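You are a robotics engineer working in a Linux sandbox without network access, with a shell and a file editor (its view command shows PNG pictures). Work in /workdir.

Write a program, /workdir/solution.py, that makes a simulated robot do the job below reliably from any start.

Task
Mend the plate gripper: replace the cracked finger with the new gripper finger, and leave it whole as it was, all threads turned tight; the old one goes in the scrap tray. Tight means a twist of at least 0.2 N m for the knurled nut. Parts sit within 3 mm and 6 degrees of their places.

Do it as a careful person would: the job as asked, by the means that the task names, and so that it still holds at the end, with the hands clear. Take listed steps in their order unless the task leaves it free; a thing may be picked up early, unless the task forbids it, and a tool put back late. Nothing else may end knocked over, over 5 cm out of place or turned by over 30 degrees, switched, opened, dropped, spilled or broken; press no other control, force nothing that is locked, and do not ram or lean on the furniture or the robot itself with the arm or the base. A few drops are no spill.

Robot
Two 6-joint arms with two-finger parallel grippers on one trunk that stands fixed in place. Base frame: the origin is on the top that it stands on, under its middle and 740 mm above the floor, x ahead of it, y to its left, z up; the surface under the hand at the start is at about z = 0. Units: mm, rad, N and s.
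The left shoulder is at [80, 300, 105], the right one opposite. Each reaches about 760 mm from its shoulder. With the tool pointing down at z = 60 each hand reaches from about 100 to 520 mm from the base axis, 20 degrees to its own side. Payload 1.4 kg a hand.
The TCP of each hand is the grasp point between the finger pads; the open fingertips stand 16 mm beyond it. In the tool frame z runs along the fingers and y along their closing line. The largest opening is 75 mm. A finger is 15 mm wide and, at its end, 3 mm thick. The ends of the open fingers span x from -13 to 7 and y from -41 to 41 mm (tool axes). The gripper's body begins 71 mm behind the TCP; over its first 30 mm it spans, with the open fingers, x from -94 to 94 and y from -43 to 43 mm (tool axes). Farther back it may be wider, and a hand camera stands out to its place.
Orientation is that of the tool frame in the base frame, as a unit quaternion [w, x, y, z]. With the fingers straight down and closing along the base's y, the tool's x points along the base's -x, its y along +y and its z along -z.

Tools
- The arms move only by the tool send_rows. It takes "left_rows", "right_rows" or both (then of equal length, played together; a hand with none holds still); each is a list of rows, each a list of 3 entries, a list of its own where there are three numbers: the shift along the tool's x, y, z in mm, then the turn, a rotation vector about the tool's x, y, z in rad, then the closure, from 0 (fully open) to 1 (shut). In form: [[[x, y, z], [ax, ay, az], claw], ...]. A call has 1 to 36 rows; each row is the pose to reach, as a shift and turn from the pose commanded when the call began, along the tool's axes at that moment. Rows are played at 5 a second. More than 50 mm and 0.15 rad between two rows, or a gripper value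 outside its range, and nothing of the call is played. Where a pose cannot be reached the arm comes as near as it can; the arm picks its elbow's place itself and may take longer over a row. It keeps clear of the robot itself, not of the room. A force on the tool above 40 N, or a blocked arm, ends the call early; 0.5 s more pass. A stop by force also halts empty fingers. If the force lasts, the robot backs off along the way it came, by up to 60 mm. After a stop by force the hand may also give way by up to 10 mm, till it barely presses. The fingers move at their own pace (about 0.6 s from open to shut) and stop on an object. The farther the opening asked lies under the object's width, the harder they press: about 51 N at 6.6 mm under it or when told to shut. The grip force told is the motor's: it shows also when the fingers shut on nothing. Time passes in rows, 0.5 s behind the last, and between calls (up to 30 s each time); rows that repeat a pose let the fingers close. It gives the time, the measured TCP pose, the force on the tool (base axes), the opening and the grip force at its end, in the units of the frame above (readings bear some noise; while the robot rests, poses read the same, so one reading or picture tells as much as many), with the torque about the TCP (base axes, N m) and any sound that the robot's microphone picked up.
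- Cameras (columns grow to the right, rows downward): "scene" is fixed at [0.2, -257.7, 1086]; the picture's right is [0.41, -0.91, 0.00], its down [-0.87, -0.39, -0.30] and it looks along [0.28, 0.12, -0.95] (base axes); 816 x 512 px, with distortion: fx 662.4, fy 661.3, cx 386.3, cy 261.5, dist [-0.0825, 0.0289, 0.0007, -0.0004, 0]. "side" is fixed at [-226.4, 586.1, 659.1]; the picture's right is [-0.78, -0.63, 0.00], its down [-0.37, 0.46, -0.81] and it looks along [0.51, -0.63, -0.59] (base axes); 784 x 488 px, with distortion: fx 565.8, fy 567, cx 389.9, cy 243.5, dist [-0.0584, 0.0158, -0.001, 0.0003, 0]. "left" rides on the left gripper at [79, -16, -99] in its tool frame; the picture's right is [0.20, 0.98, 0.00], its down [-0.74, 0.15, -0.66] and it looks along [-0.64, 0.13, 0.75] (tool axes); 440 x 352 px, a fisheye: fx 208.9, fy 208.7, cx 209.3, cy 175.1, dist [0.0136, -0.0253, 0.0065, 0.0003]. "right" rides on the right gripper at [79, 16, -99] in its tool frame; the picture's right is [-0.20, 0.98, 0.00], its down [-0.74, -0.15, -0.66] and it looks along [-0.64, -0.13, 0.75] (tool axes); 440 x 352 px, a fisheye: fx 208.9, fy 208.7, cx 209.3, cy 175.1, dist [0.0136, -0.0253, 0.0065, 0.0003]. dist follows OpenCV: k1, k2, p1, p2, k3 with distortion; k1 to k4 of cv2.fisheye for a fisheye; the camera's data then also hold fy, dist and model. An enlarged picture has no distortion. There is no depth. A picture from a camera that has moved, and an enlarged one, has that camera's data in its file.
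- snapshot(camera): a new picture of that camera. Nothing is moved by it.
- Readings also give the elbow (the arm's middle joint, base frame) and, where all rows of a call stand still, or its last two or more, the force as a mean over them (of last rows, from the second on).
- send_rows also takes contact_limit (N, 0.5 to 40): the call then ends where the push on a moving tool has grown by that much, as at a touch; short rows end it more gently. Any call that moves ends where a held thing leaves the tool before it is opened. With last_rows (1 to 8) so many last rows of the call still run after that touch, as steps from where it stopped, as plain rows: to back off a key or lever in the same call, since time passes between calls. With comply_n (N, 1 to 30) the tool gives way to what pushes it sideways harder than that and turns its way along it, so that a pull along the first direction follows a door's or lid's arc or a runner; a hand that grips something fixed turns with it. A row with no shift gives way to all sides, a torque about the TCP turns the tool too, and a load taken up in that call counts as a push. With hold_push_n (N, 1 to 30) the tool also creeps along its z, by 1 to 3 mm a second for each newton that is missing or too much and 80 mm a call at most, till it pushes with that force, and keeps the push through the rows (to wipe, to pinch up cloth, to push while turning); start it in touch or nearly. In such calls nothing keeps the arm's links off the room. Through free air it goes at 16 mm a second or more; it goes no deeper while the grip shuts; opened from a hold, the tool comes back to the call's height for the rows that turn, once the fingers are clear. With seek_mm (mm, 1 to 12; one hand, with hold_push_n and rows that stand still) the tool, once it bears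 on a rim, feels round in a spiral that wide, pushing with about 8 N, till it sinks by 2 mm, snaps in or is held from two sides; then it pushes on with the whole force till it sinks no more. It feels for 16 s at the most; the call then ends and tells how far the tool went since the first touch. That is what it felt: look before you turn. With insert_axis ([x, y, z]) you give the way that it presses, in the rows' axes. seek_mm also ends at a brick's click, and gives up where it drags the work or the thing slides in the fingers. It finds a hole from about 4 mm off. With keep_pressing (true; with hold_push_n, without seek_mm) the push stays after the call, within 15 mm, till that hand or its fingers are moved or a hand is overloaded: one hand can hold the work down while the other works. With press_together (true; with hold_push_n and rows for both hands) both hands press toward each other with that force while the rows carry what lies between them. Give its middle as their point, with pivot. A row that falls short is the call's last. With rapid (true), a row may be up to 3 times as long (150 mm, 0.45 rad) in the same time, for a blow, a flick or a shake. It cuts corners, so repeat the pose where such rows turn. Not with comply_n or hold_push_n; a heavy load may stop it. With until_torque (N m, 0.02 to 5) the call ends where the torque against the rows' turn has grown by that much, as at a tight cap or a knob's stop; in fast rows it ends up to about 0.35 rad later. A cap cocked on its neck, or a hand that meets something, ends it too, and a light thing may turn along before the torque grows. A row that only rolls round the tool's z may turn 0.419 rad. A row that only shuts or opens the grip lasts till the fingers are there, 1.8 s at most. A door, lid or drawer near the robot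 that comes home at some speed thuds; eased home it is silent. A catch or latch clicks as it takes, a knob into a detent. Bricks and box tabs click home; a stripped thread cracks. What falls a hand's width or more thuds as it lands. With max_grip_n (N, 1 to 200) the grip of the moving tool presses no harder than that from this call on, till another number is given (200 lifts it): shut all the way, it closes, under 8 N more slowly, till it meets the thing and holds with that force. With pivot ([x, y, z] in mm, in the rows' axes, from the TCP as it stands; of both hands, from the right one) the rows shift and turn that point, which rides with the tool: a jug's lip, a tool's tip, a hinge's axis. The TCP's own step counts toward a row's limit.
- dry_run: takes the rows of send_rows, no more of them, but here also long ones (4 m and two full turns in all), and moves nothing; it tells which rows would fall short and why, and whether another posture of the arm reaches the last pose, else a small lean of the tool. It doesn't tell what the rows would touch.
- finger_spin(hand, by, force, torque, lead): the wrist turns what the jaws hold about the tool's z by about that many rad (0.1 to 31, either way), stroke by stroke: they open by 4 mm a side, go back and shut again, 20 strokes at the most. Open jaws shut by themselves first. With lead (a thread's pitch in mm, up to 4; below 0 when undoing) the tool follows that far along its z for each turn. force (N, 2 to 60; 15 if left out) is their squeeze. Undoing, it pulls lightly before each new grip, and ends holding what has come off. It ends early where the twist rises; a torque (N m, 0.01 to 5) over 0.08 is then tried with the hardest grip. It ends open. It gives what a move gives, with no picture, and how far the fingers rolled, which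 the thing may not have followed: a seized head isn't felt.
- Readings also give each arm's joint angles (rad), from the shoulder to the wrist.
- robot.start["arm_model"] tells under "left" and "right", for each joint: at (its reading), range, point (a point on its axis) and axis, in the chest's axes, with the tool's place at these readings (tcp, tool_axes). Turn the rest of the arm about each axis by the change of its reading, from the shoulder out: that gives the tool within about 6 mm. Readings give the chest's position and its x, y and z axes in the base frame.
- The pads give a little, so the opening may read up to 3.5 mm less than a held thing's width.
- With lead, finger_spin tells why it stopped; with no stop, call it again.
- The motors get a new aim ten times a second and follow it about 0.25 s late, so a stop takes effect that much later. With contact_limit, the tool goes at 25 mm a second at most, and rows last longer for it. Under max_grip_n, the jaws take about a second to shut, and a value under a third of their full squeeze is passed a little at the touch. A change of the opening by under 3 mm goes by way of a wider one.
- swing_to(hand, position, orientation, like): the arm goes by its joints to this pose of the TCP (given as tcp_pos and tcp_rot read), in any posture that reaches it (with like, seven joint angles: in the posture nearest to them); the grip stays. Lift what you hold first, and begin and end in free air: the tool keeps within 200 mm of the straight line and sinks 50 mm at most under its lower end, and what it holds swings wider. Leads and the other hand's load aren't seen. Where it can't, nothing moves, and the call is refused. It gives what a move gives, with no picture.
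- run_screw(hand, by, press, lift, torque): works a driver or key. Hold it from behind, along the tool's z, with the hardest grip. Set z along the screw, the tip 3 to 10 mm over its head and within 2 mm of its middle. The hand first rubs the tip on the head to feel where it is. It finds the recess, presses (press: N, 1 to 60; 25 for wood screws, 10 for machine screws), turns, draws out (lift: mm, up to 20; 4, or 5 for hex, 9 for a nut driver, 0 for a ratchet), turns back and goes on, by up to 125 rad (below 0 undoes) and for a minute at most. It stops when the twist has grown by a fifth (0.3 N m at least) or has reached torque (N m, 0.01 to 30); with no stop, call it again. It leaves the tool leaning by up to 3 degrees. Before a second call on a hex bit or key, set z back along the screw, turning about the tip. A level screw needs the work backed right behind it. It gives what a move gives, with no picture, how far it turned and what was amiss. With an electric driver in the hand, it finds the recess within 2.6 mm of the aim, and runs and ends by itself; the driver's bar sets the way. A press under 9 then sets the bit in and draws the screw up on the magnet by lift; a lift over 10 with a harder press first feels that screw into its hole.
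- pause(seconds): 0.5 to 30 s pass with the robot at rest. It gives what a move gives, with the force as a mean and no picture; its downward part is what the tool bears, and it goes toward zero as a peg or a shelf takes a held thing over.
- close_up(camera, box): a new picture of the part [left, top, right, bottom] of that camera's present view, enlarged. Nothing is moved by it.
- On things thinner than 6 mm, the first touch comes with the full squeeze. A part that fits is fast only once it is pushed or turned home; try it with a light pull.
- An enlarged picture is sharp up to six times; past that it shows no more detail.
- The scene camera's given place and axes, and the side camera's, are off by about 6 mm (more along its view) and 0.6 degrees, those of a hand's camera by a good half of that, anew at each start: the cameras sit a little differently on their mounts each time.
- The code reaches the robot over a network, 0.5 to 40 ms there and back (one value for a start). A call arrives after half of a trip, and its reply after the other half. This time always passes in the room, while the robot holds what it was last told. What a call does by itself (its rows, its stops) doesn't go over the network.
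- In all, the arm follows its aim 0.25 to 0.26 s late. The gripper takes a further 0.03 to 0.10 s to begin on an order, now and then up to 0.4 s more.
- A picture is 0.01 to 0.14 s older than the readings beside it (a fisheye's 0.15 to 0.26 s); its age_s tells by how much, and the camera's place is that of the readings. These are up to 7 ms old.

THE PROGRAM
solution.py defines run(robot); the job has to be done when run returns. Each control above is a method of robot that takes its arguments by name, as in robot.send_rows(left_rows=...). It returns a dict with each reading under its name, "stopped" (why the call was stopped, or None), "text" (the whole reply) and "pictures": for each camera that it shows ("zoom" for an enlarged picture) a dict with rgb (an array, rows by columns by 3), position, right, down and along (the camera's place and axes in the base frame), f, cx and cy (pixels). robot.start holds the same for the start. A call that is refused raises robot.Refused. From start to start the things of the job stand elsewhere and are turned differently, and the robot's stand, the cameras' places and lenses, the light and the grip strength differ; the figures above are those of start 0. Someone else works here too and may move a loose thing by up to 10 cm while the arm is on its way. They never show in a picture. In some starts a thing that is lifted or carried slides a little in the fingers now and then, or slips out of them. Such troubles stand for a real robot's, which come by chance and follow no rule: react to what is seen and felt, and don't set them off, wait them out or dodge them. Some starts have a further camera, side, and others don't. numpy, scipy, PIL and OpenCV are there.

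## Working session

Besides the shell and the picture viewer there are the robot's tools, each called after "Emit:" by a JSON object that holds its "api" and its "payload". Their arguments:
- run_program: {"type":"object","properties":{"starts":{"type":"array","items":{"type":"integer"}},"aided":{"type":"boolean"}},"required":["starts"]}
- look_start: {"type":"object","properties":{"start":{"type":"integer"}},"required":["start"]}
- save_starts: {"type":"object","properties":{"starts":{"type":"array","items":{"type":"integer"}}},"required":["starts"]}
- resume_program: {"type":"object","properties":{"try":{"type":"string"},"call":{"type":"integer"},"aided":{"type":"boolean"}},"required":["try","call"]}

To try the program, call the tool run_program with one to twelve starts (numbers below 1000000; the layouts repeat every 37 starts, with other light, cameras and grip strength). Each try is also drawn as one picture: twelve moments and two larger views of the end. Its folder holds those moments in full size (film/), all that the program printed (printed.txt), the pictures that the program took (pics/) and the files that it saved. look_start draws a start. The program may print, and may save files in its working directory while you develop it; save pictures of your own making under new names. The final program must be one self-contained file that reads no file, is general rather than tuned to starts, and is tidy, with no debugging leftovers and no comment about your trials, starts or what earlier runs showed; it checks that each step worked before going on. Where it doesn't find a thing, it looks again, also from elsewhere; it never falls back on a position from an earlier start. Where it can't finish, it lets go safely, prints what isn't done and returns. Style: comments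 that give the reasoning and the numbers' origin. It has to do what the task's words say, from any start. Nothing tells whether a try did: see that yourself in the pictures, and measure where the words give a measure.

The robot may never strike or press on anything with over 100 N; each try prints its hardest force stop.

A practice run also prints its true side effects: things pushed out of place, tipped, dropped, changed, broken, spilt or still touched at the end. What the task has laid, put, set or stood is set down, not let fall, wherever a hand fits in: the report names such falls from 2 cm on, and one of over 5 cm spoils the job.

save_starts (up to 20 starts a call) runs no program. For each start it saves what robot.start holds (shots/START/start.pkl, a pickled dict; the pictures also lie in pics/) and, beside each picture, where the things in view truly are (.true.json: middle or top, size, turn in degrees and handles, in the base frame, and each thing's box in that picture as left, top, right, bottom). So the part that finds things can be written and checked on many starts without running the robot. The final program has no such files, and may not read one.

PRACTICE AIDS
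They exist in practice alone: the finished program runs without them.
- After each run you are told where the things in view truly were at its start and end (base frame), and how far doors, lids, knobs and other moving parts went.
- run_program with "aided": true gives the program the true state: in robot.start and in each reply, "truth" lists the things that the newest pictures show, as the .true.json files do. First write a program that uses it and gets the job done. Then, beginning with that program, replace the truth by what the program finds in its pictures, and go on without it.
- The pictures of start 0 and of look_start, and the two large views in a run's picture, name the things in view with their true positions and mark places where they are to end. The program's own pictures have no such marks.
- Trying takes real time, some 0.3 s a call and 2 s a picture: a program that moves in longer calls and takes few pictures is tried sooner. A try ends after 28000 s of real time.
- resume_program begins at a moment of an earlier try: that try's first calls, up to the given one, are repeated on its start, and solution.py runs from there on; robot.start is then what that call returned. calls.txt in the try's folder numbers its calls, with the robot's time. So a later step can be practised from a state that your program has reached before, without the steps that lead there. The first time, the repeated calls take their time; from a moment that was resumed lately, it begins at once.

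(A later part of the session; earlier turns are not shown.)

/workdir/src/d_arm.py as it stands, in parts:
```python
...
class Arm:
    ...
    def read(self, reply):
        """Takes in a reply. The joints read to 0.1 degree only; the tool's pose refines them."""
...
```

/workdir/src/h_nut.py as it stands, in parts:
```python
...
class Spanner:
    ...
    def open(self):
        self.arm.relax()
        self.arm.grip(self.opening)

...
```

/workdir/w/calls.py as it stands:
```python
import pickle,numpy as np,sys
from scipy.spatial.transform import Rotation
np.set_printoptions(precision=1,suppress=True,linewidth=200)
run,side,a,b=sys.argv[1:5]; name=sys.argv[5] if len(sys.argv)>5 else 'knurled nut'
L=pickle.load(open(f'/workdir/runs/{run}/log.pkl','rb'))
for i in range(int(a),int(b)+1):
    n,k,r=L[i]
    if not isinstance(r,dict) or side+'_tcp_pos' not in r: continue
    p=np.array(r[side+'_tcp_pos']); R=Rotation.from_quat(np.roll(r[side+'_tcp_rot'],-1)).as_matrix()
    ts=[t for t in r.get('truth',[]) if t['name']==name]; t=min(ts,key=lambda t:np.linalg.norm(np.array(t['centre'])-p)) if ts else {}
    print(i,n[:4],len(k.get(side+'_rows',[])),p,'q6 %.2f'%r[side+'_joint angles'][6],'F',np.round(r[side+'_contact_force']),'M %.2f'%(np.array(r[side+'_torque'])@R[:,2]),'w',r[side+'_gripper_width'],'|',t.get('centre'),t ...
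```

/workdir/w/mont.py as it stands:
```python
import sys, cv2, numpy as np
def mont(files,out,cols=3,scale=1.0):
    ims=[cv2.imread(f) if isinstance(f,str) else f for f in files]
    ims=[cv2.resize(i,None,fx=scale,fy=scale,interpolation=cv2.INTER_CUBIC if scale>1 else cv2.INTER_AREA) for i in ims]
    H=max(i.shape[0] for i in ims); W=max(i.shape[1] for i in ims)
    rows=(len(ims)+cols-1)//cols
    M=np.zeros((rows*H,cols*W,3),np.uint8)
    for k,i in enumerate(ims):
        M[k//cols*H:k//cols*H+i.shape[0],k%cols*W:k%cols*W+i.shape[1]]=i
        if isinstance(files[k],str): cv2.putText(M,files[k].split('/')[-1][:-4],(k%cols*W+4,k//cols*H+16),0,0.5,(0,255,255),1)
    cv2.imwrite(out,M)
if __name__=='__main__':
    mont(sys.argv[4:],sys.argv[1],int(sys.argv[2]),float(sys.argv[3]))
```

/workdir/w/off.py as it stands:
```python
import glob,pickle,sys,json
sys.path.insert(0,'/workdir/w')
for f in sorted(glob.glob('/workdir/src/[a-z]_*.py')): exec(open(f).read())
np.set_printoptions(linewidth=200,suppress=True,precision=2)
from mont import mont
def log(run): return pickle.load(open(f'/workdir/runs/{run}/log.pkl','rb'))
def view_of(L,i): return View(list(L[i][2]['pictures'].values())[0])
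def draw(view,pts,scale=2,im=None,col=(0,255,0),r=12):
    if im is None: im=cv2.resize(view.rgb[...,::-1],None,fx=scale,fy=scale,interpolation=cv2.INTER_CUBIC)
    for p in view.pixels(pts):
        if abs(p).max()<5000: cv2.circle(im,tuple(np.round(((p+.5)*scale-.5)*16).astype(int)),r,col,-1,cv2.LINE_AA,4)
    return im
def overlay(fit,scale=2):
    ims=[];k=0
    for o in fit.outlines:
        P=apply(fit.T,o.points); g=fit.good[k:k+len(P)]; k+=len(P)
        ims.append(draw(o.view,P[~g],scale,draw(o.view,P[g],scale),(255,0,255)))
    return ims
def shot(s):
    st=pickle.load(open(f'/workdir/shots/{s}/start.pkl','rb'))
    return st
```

```bash
cd /workdir && awk '/> put_on clamp/{f=1} f{print} /> set_aside clamp/{if(f)exit}' runs/034_start1/trace.txt | cut -c1-170;  awk '/> put_on clamp/{f=1} f{print} /> set_aside clamp/{if(f)exit}' runs/034_start22/trace.txt | cut -c1-170; awk '/> put_on new/{f=1} f{print} /> set_aside new/{if(f)exit}' runs/034_start6/trace.txt | cut -c1-170
```

```text
> put_on clamp t=400.2
  plan clamp  0.00: ('right', 'final', array([328., -88.,  47.]), 0, 'grip', array([-11. ,   0. ,  16.2,   0. ,   3.1,   0. ]))
> pick right clamp  t=400.2
   fit063 [238] locate  0.73/277 d [ 2.6 -2.4 -1.1] [0.4 0.5 0. ]
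   fit064 [238] measure clamp 0.94/124 d [0.6 0.5 0.4] [0.1 0.  0.3]
   fit065 [247] locate  0.74/236 d [-0.4  3.2  0.6] [0.4 0.2 0.3]
   fit066 [247] measure clamp 0.95/113 d [-0.5 -0.2 -0.1] [-0.  -0.2  1.3]
> insert right clamp  t=416.8
   fit067 [251] locate  0.84/612 d [-0.3  1.   0.2] [-0.4  0.1  0.2]
   fit068 [251] measure clamp 0.67/84 d [-4.6  1.3 -2.6] [ 0.1  4.  -1.8]
   fit069 [255] locate  0.82/583 d [ 1.8 -0.3  0.4] [-0.2 -0.4  0. ]
   fit070 [255] measure clamp 0.69/88 d [-0.1  0.1 -0. ] [0.2 0.1 0.1]
   fit071 [260] locate  0.80/606 d [-0.1  0.1 -0.9] [-0.3  0.1 -0.1]
   fit072 [260] measure clamp 0.70/88 d [ 0.2 -0.   0.1] [ 0.  -0.6  0. ]
   fit073 [265] locate  0.81/590 d [-0.4 -0.2 -0.2] [ 0.1 -0.   0.1]
   fit074 [265] measure clamp 0.70/87 d [ 0.1 -0.1  0. ] [-0.3 -0.4 -0. ]
   fit075 [270] locate  0.81/588 d [ 0.4 -0.   0.1] [ 0.1 -0.   0. ]
   fit076 [270] measure clamp 0.69/86 d [0.  0.1 0.2] [ 0.2 -0.3 -0. ]
   fit077 [275] locate  0.79/588 d [ 0.5 -1.3 -0.1] [ 0.1  0.1 -0.2]
   fit078 [275] measure clamp 0.70/87 d [ 0.2 -0.  -0.1] [-0.  -0.3  0. ]
   fit079 [280] locate  0.80/586 d [ 0.3 -0.  -0. ] [ 0.  0. -0.]
   fit080 [280] measure clamp 0.69/85 d [ 0.1 -0.   0. ] [-0.1 -0.2 -0. ]
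  lower right clamp  70.00 63.00 66.50: (False, 't', 450.7, array([ 0.75,  1.08, 28.46,  0.01, -0.01,  0.  ]), ([312.0, -108.0, 75.0], -89.0, 4))
> set_aside clamp t=452.7
> put_on clamp t=384.2
  plan clamp  0.00: ('right', 'final', array([ 259., -115.,   47.]), -1, 'grip', array([-11. ,   0. ,  16.2,   0. ,   3.1,   0. ]))
> pick right clamp  t=384.2
   fit057 [222] measure clamp 0.96/150 d [-2.8  5.   0.9] [0.  0.3 0.4]
   fit058 [225] measure clamp 0.93/123 d [ 0.5  1.7 -0.3] [ 0.3 -0.1  0.3]
   fit059 [235] measure clamp 0.91/106 d [ 0.1 -0.3 -0.2] [-0.1 -0.5  0.2]
> insert right clamp  t=406.2
   fit060 [239] locate  0.85/635 d [-0.7  0.7 -0.4] [-0.5  0.2 -0. ]
   fit061 [239] measure clamp 0.91/105 d [ 0.   0.2 -0. ] [ 0.1 -0.   0.3]
   fit062 [243] locate  0.83/598 d [ 0.3 -0.4 -0.1] [-0.4 -0.   0. ]
   fit063 [243] measure clamp 0.89/102 d [ 0.1  0.  -0.1] [ 0.1  0.  -0. ]
   fit064 [248] locate  0.83/579 d [ 0.1  0.2 -0.1] [-0.2  0.  -0. ]
   fit065 [248] measure clamp 0.89/100 d [-0.1  0.   0. ] [0.1 0.1 0.1]
   fit066 [253] locate  0.82/560 d [ 0.3 -0.6  0.4] [-0.1  0.2 -0.2]
   fit067 [253] measure clamp 0.94/107 d [-0.1 -0.1  0.2] [-0.1 -0.3  0.1]
  lower right clamp  70.00 63.00 66.50: (True, 't', 425.1, array([-0.14,  0.13, 15.65, -0.  , -0.  , -0.  ]), ([256.0, -108.0, 68.0], -91.0, 2))
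   fit068 [257] locate  0.77/546 d [ 0.3 -0.3 -0.3] [ 0.1 -0.   0. ]
   fit069 [257] measure clamp 0.91/91 d [-0.2  0.   0.3] [0.1 0.1 0. ]
   fit070 [262] locate  0.77/553 d [ 0.5 -0.1 -0.2] [ 0.1 -0.  -0. ]
   fit071 [262] measure clamp 0.89/87 d [-0.8  0.4  1. ] [ 0.3 -0.1  0.4]
   fit072 [267] locate  0.79/544 d [-0.6  0.5 -0.1] [ 0.2 -0.  -0. ]
   fit073 [267] measure clamp 0.90/80 d [-0.7 -0.1  1.1] [-0.3 -0.2 -0.4]
   fit074 [272] locate  0.79/567 d [-0.2 -0.   0. ] [0.  0.1 0.2]
   fit075 [272] measure clamp 0.87/83 d [-1.   0.3  1.3] [0.2 0.  0.1]
   fit076 [277] locate  0.77/542 d [-0.6  0.9  0.2] [ 0.1 -0.1  0.2]
   fit077 [277] measure clamp 0.87/85 d [-0.9  0.2  1.3] [ 0. -0.  0.]
  lower right clamp  56.00 42.30 50.30: (False, 't', 448.8, array([ 0.61,  0.15,  8.7 ,  0.01, -0.02,  0.  ]), ([256.0, -108.0, 62.0], -91.0, 0))
> set_aside clamp t=451.7
> put_on new finger t=328.6
  plan new finger  0.00: ('right', 'final', array([ 313., -108.,   37.]), 0, 'grip', array([-57.5,  -2. ,   8.4,   0. ,   3.1,   0. ]))
> pick right new finger  t=328.6
   fit043 [177] locate  0.58/297 d [ 3.4 -2.1 -3.8] [-0.  -0.8 -0.5]
   fit044 [177] measure new finger 0.73/144 d [1.1 0.7 0.6] [-0.2 -0.5  0.2]
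   fit045 [181] locate  0.64/278 d [ 1.3 -0.3 -3.1] [ 0.1 -0.9 -0.4]
   fit046 [181] measure new finger 0.85/169 d [-0.1 -0.2  0.6] [ 0.2 -0.2  0. ]
   fit047 [188] locate  0.63/255 d [-0.5  2.7  0.1] [ 0.4 -0.6 -0.4]
   fit048 [188] measure new finger 0.84/132 d [-0.1 -1.4 -0.2] [ 0.8  0.4 -1.5]
> insert right new finger  t=352.9
   fit049 [192] locate  0.79/844 d [-2.   1.1  0.5] [0.1 0.2 0.5]
   fit050 [192] measure new finger 0.89/157 d [-0.   0.9  0. ] [0.5 0.5 0.4]
   fit051 [196] locate  0.78/817 d [ 0.1 -0.2  0.6] [ 0.  -0.  -0.1]
   fit052 [196] measure new finger 0.90/163 d [ 0.  -0.1  0. ] [-0.1 -0.  -0. ]
   fit053 [201] locate  0.80/809 d [-0.1  0.  -0.6] [-0.   0.1 -0. ]
   fit054 [201] measure new finger 0.87/160 d [0.1 0.1 0.3] [ 0.3 -0.3  0. ]
   fit055 [206] locate  0.80/832 d [-0.3  0.  -0.4] [-0.1  0.   0. ]
   fit056 [206] measure new finger 0.87/143 d [-1.3  0.1  1.2] [ 0.2 -0.2 -0.1]
   fit057 [211] locate  0.80/853 d [ 0.2 -0.1 -0.1] [-0.  -0.1  0.2]
   fit058 [211] measure new finger 0.91/141 d [-1.2 -0.1  1.2] [-0.1 -0.5 -0.1]
   fit059 [216] locate  0.81/853 d [ 0.3 -0.4  0.2] [ 0.  -0.  -0.2]
   fit060 [216] measure new finger 0.87/145 d [-0.7  0.5  1.8] [ 0.2 -1.5  0.3]
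   fit061 [221] locate  0.79/872 d [ 0.4 -0.9 -0. ] [ 0.2  0.2 -0.4]
   fit062 [221] measure new finger 0.85/128 d [-0.6  0.2  2.2] [ 0.4 -2.2  0.1]
  lower right new finger  70.00 63.00 66.50: (False, 't', 386.3, array([-1.07,  1.86, 33.4 ,  0.01, -0.04,  0.  ]), ([254.0, -107.0, 73.0], -90.0, 3))
> set_aside new finger t=388.9
```

```bash
cd /workdir && python3 w/mont.py /tmp/m.png 3 1 runs/034_start1/fit066.jpg runs/034_start1/fit068.jpg runs/034_start1/fit080.jpg runs/034_start22/fit077.jpg runs/034_start6/fit062.jpg; tail -12 runs/034_start3/trace.txt | head -5 | cut -c1-120; python3 w/calls.py 034_start3 left 575 579; cat runs/034_start2/trace.txt | cut -c1-120 | head -30
```

```text
   fit143 [569] locate  0.80/648 d [-0.4  0.4  0. ] [ 0.1  0.2 -0.1]
   fit144 [569] measure other knurled nut 0.65/61 d [ 0.3 -0.1 -0. ] [-0.2 -0.2 26.6]
   fit145 [572] locate  0.80/505 d [ 0.4 -0.8  0. ] [-0.  -0.1  0.1]
    swing to -1.36: yaw -1.36 h 0.0 dz 0.0 M -0.24 w 25.1
    swing to -1.68: yaw -1.65 h 0.0 dz 0.1 M -0.22 w 25.0
575 send 3 [332.4  75.1  74.6] q6 1.53 F [-5.  4.  0.] M -0.24 w 25.1 | [335.0, 78.0, 65.0] 40.0   
576 send 5 [332.2  75.6  74.5] q6 1.24 F [-8.  5.  0.] M -0.22 w 25.0 | [335.0, 78.0, 65.0] 24.0   
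577 send 1 [332.6  75.8  74.8] q6 1.23 F [-0.  1.  0.] M 0.03 w 25.0 | [335.0, 78.0, 65.0] 23.0   
578 send 3 [332.6  75.9  74.8] q6 1.23 F [-1.  1. -0.] M 0.00 w 43.5 | [335.0, 78.0, 65.0] 23.0   
579 send 5 [335.4  76.6 105.9] q6 1.23 F [-0. -1. -4.] M -0.07 w 43.5 | [335.0, 78.0, 65.0] 23.0   
> survey  t=0
   fit001 [6] hunt plate gripper 0.81/432 d [0. 0. 0.] [0. 0. 0.]
   fit002 [12] hunt scrap tray 0.77/276 d [0. 0. 0.] [0. 0. 0.]
   fit003 [14] hunt spares rest 0.27/68 d [0. 0. 0.] [0. 0. 0.]
   fit004 [15] hunt spares rest 0.16/47 d [0. 0. 0.] [0. 0. 0.]
   fit005 [16] hunt spares rest 0.15/45 d [0. 0. 0.] [0. 0. 0.]
   fit006 [17] hunt spares rest 0.45/120 d [0. 0. 0.] [0. 0. 0.]
   fit007 [18] hunt spares rest 0.25/57 d [0. 0. 0.] [0. 0. 0.]
   fit008 [20] hunt spares rest 0.27/67 d [0. 0. 0.] [0. 0. 0.]
   fit009 [21] hunt spares rest 0.16/47 d [0. 0. 0.] [0. 0. 0.]
   fit010 [22] hunt spares rest 0.15/45 d [0. 0. 0.] [0. 0. 0.]
   fit011 [23] hunt spares rest 0.45/120 d [0. 0. 0.] [0. 0. 0.]
   fit012 [24] hunt spares rest 0.25/57 d [0. 0. 0.] [0. 0. 0.]
!! Trouble the new finger was not found in survey survey t 20.0
Stopped: the new finger was not found
> stand_down  t=20.0
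  undone : ([array([0., 0., 0., 0., 0., 0.]), array([0., 0., 0., 0., 0., 0.])], array([322.1, -15.4,   0. ]), np.float64
  undone : ([array([0., 0., 0., 0., 0., 0.]), array([0., 0., 0., 0., 0., 0.])], array([322.1, -15.4,   0. ]), np.float64
Not done: the cracked finger is not in the tray; the new finger is not fitted; the clamp is not fitted; the knurled nut 
t 20.0
calls 24 cpu 59
```

View /tmp/m.png

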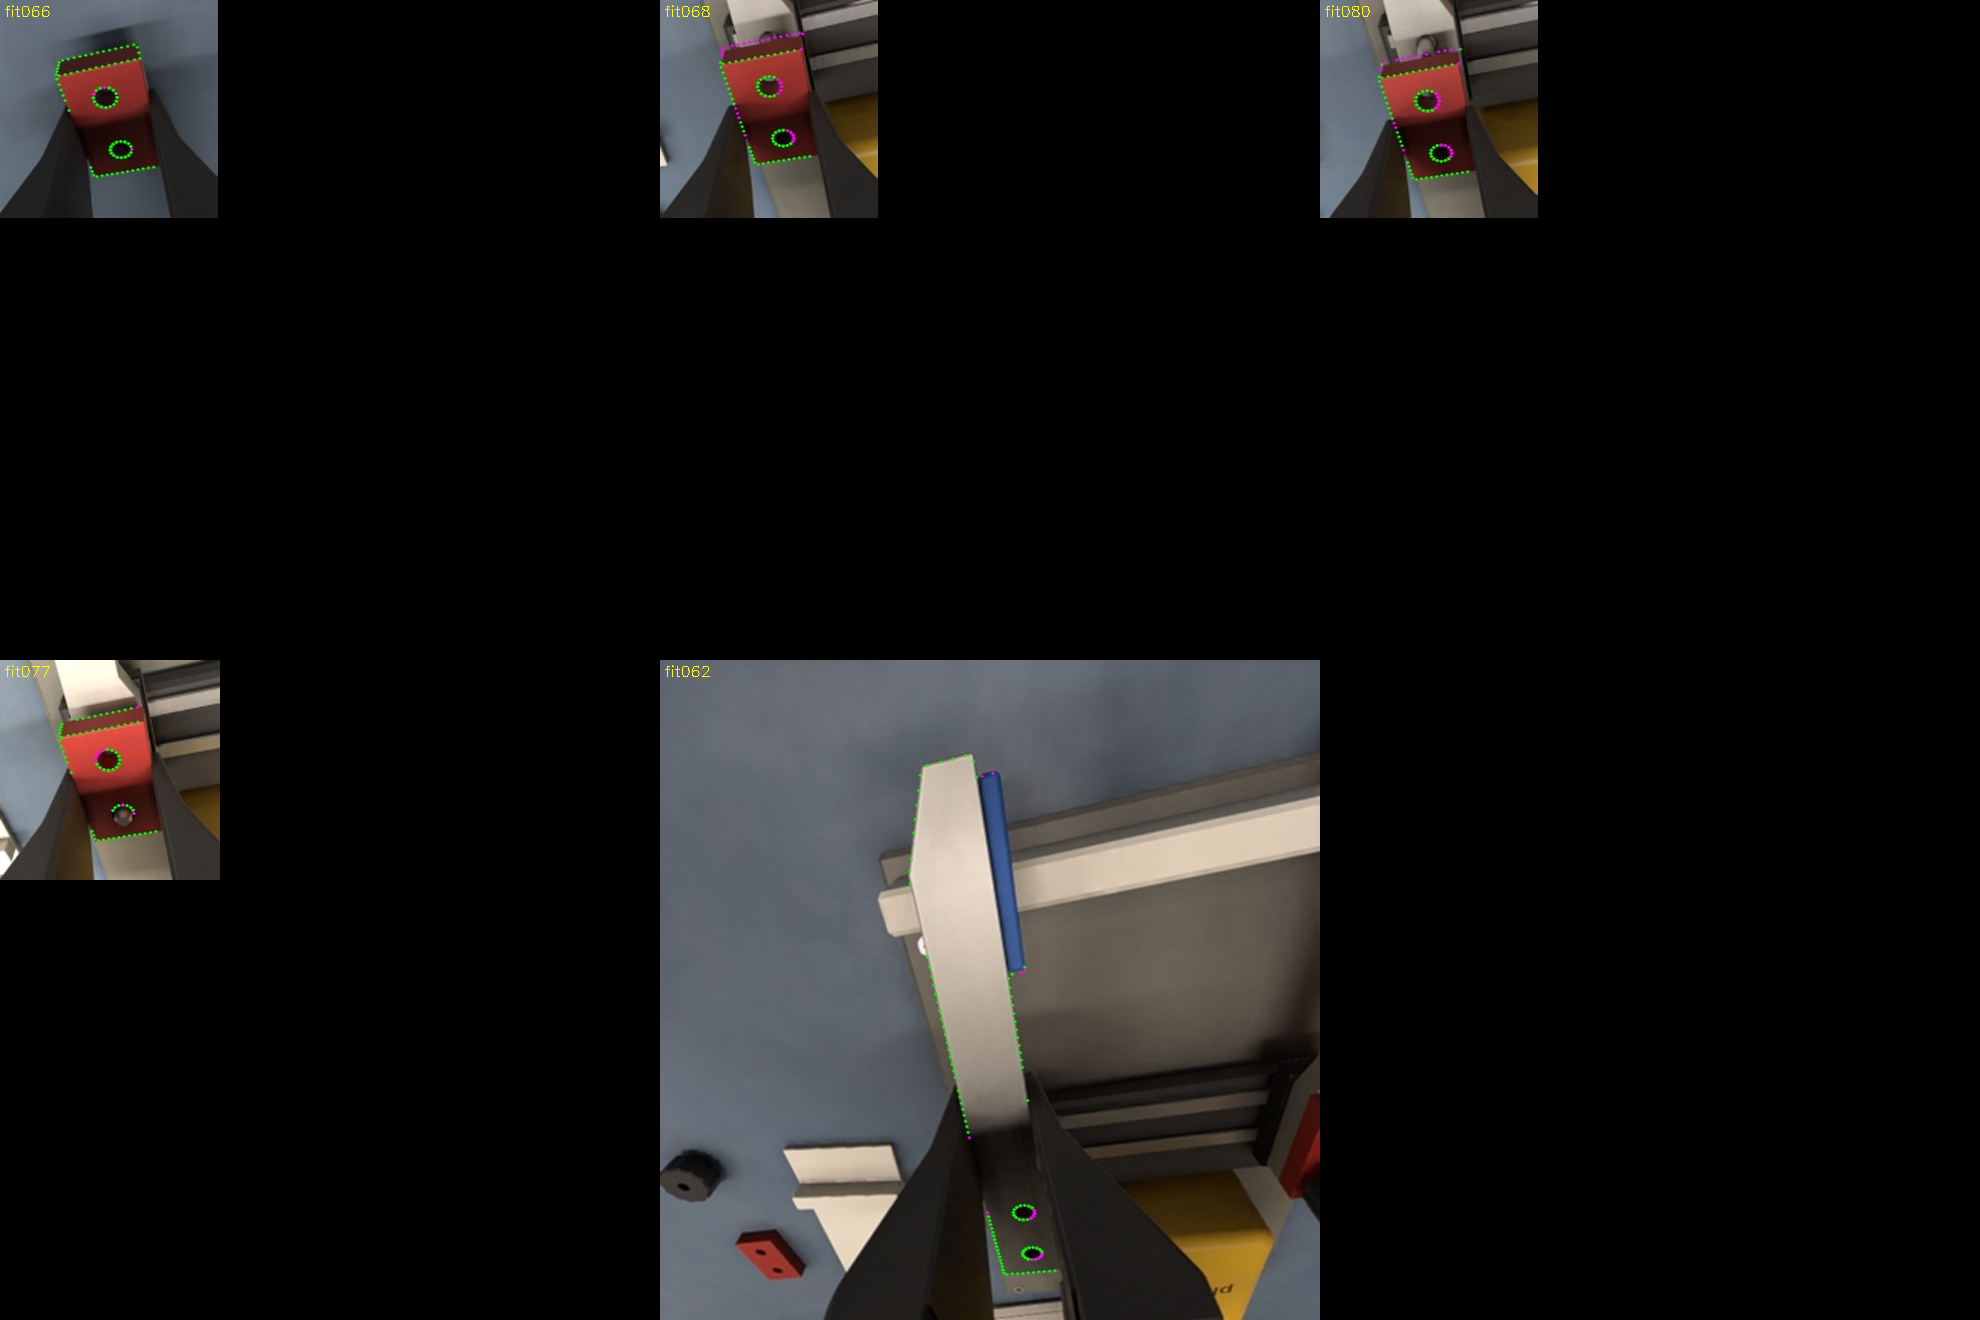

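```bash
cd /workdir && cat > /tmp/v.py <<'EOF'
exec(open('/workdir/w/off.py').read())
L=log('034_start2')
cv2.imwrite('/tmp/a.png',view_of(L,13).rgb[...,::-1])
L=log('034_start28')
for i,(n,k,r) in enumerate(L):
    if i>208 and n in('snapshot',): print(i,n,k); j=i
cv2.imwrite('/tmp/b.png',view_of(L,j).rgb[...,::-1])
EOF
python3 /tmp/v.py; tail -22 runs/034_start28/trace.txt | head -12 | cut -c1-150; ls runs/034_start28/fit05*; python3 w/mont.py /tmp/m.png 2 1 /tmp/a.png runs/034_start2/fit006.jpg /tmp/b.png runs/034_start28/fit054.jpg
```

```text
218 snapshot {'camera': 'scene'}
> insert left new finger  t=372.4
   [208] ('send_rows', 375.8, ['stopped in row 10 (left hand): the held thing left the tool; the commanded pose is now the measured one'])
!! Lost new finger in insert send t 376.6
> review new finger t=376.6
   fit049 [212] confirm leaflet 1.00/117 d [ 0.1 -0.1 -0.3] [ 0.1  1.1 -0.1]
   fit050 [213] confirm scrap tray 0.76/286 d [-0.  -7.1 -1.5] [-0.   0.5 -0.3]
   fit051 [214] confirm spares rest 0.77/127 d [-0.1 -0.1 -0.6] [-0.2  0.7  0.1]
   fit052 [215] confirm knurled nut 0.73/69 d [ 0.3 -0.7 -0.1] [-0.1 -0.1  0.4]
   fit053 [216] confirm clamp 0.85/149 d [  9.4 -13.5   0.3] [ 0.2 -0.5  0.2]
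   fit054 [217] confirm cracked finger 0.98/327 d [-0.5 -0.7  1.1] [-0.8 -0.  -0.4]
   fit055 [219] hunt new finger 0.67/96 d [0. 0. 0.] [0. 0. 0.]
   fit056 [220] confirm new finger 0.76/138 d [10.4 -0.7 -0.8] [-0.2 -0.4  0. ]
runs/034_start28/fit050.jpg
runs/034_start28/fit051.jpg
runs/034_start28/fit052.jpg
runs/034_start28/fit053.jpg
runs/034_start28/fit054.jpg
runs/034_start28/fit055.jpg
runs/034_start28/fit056.jpg
```

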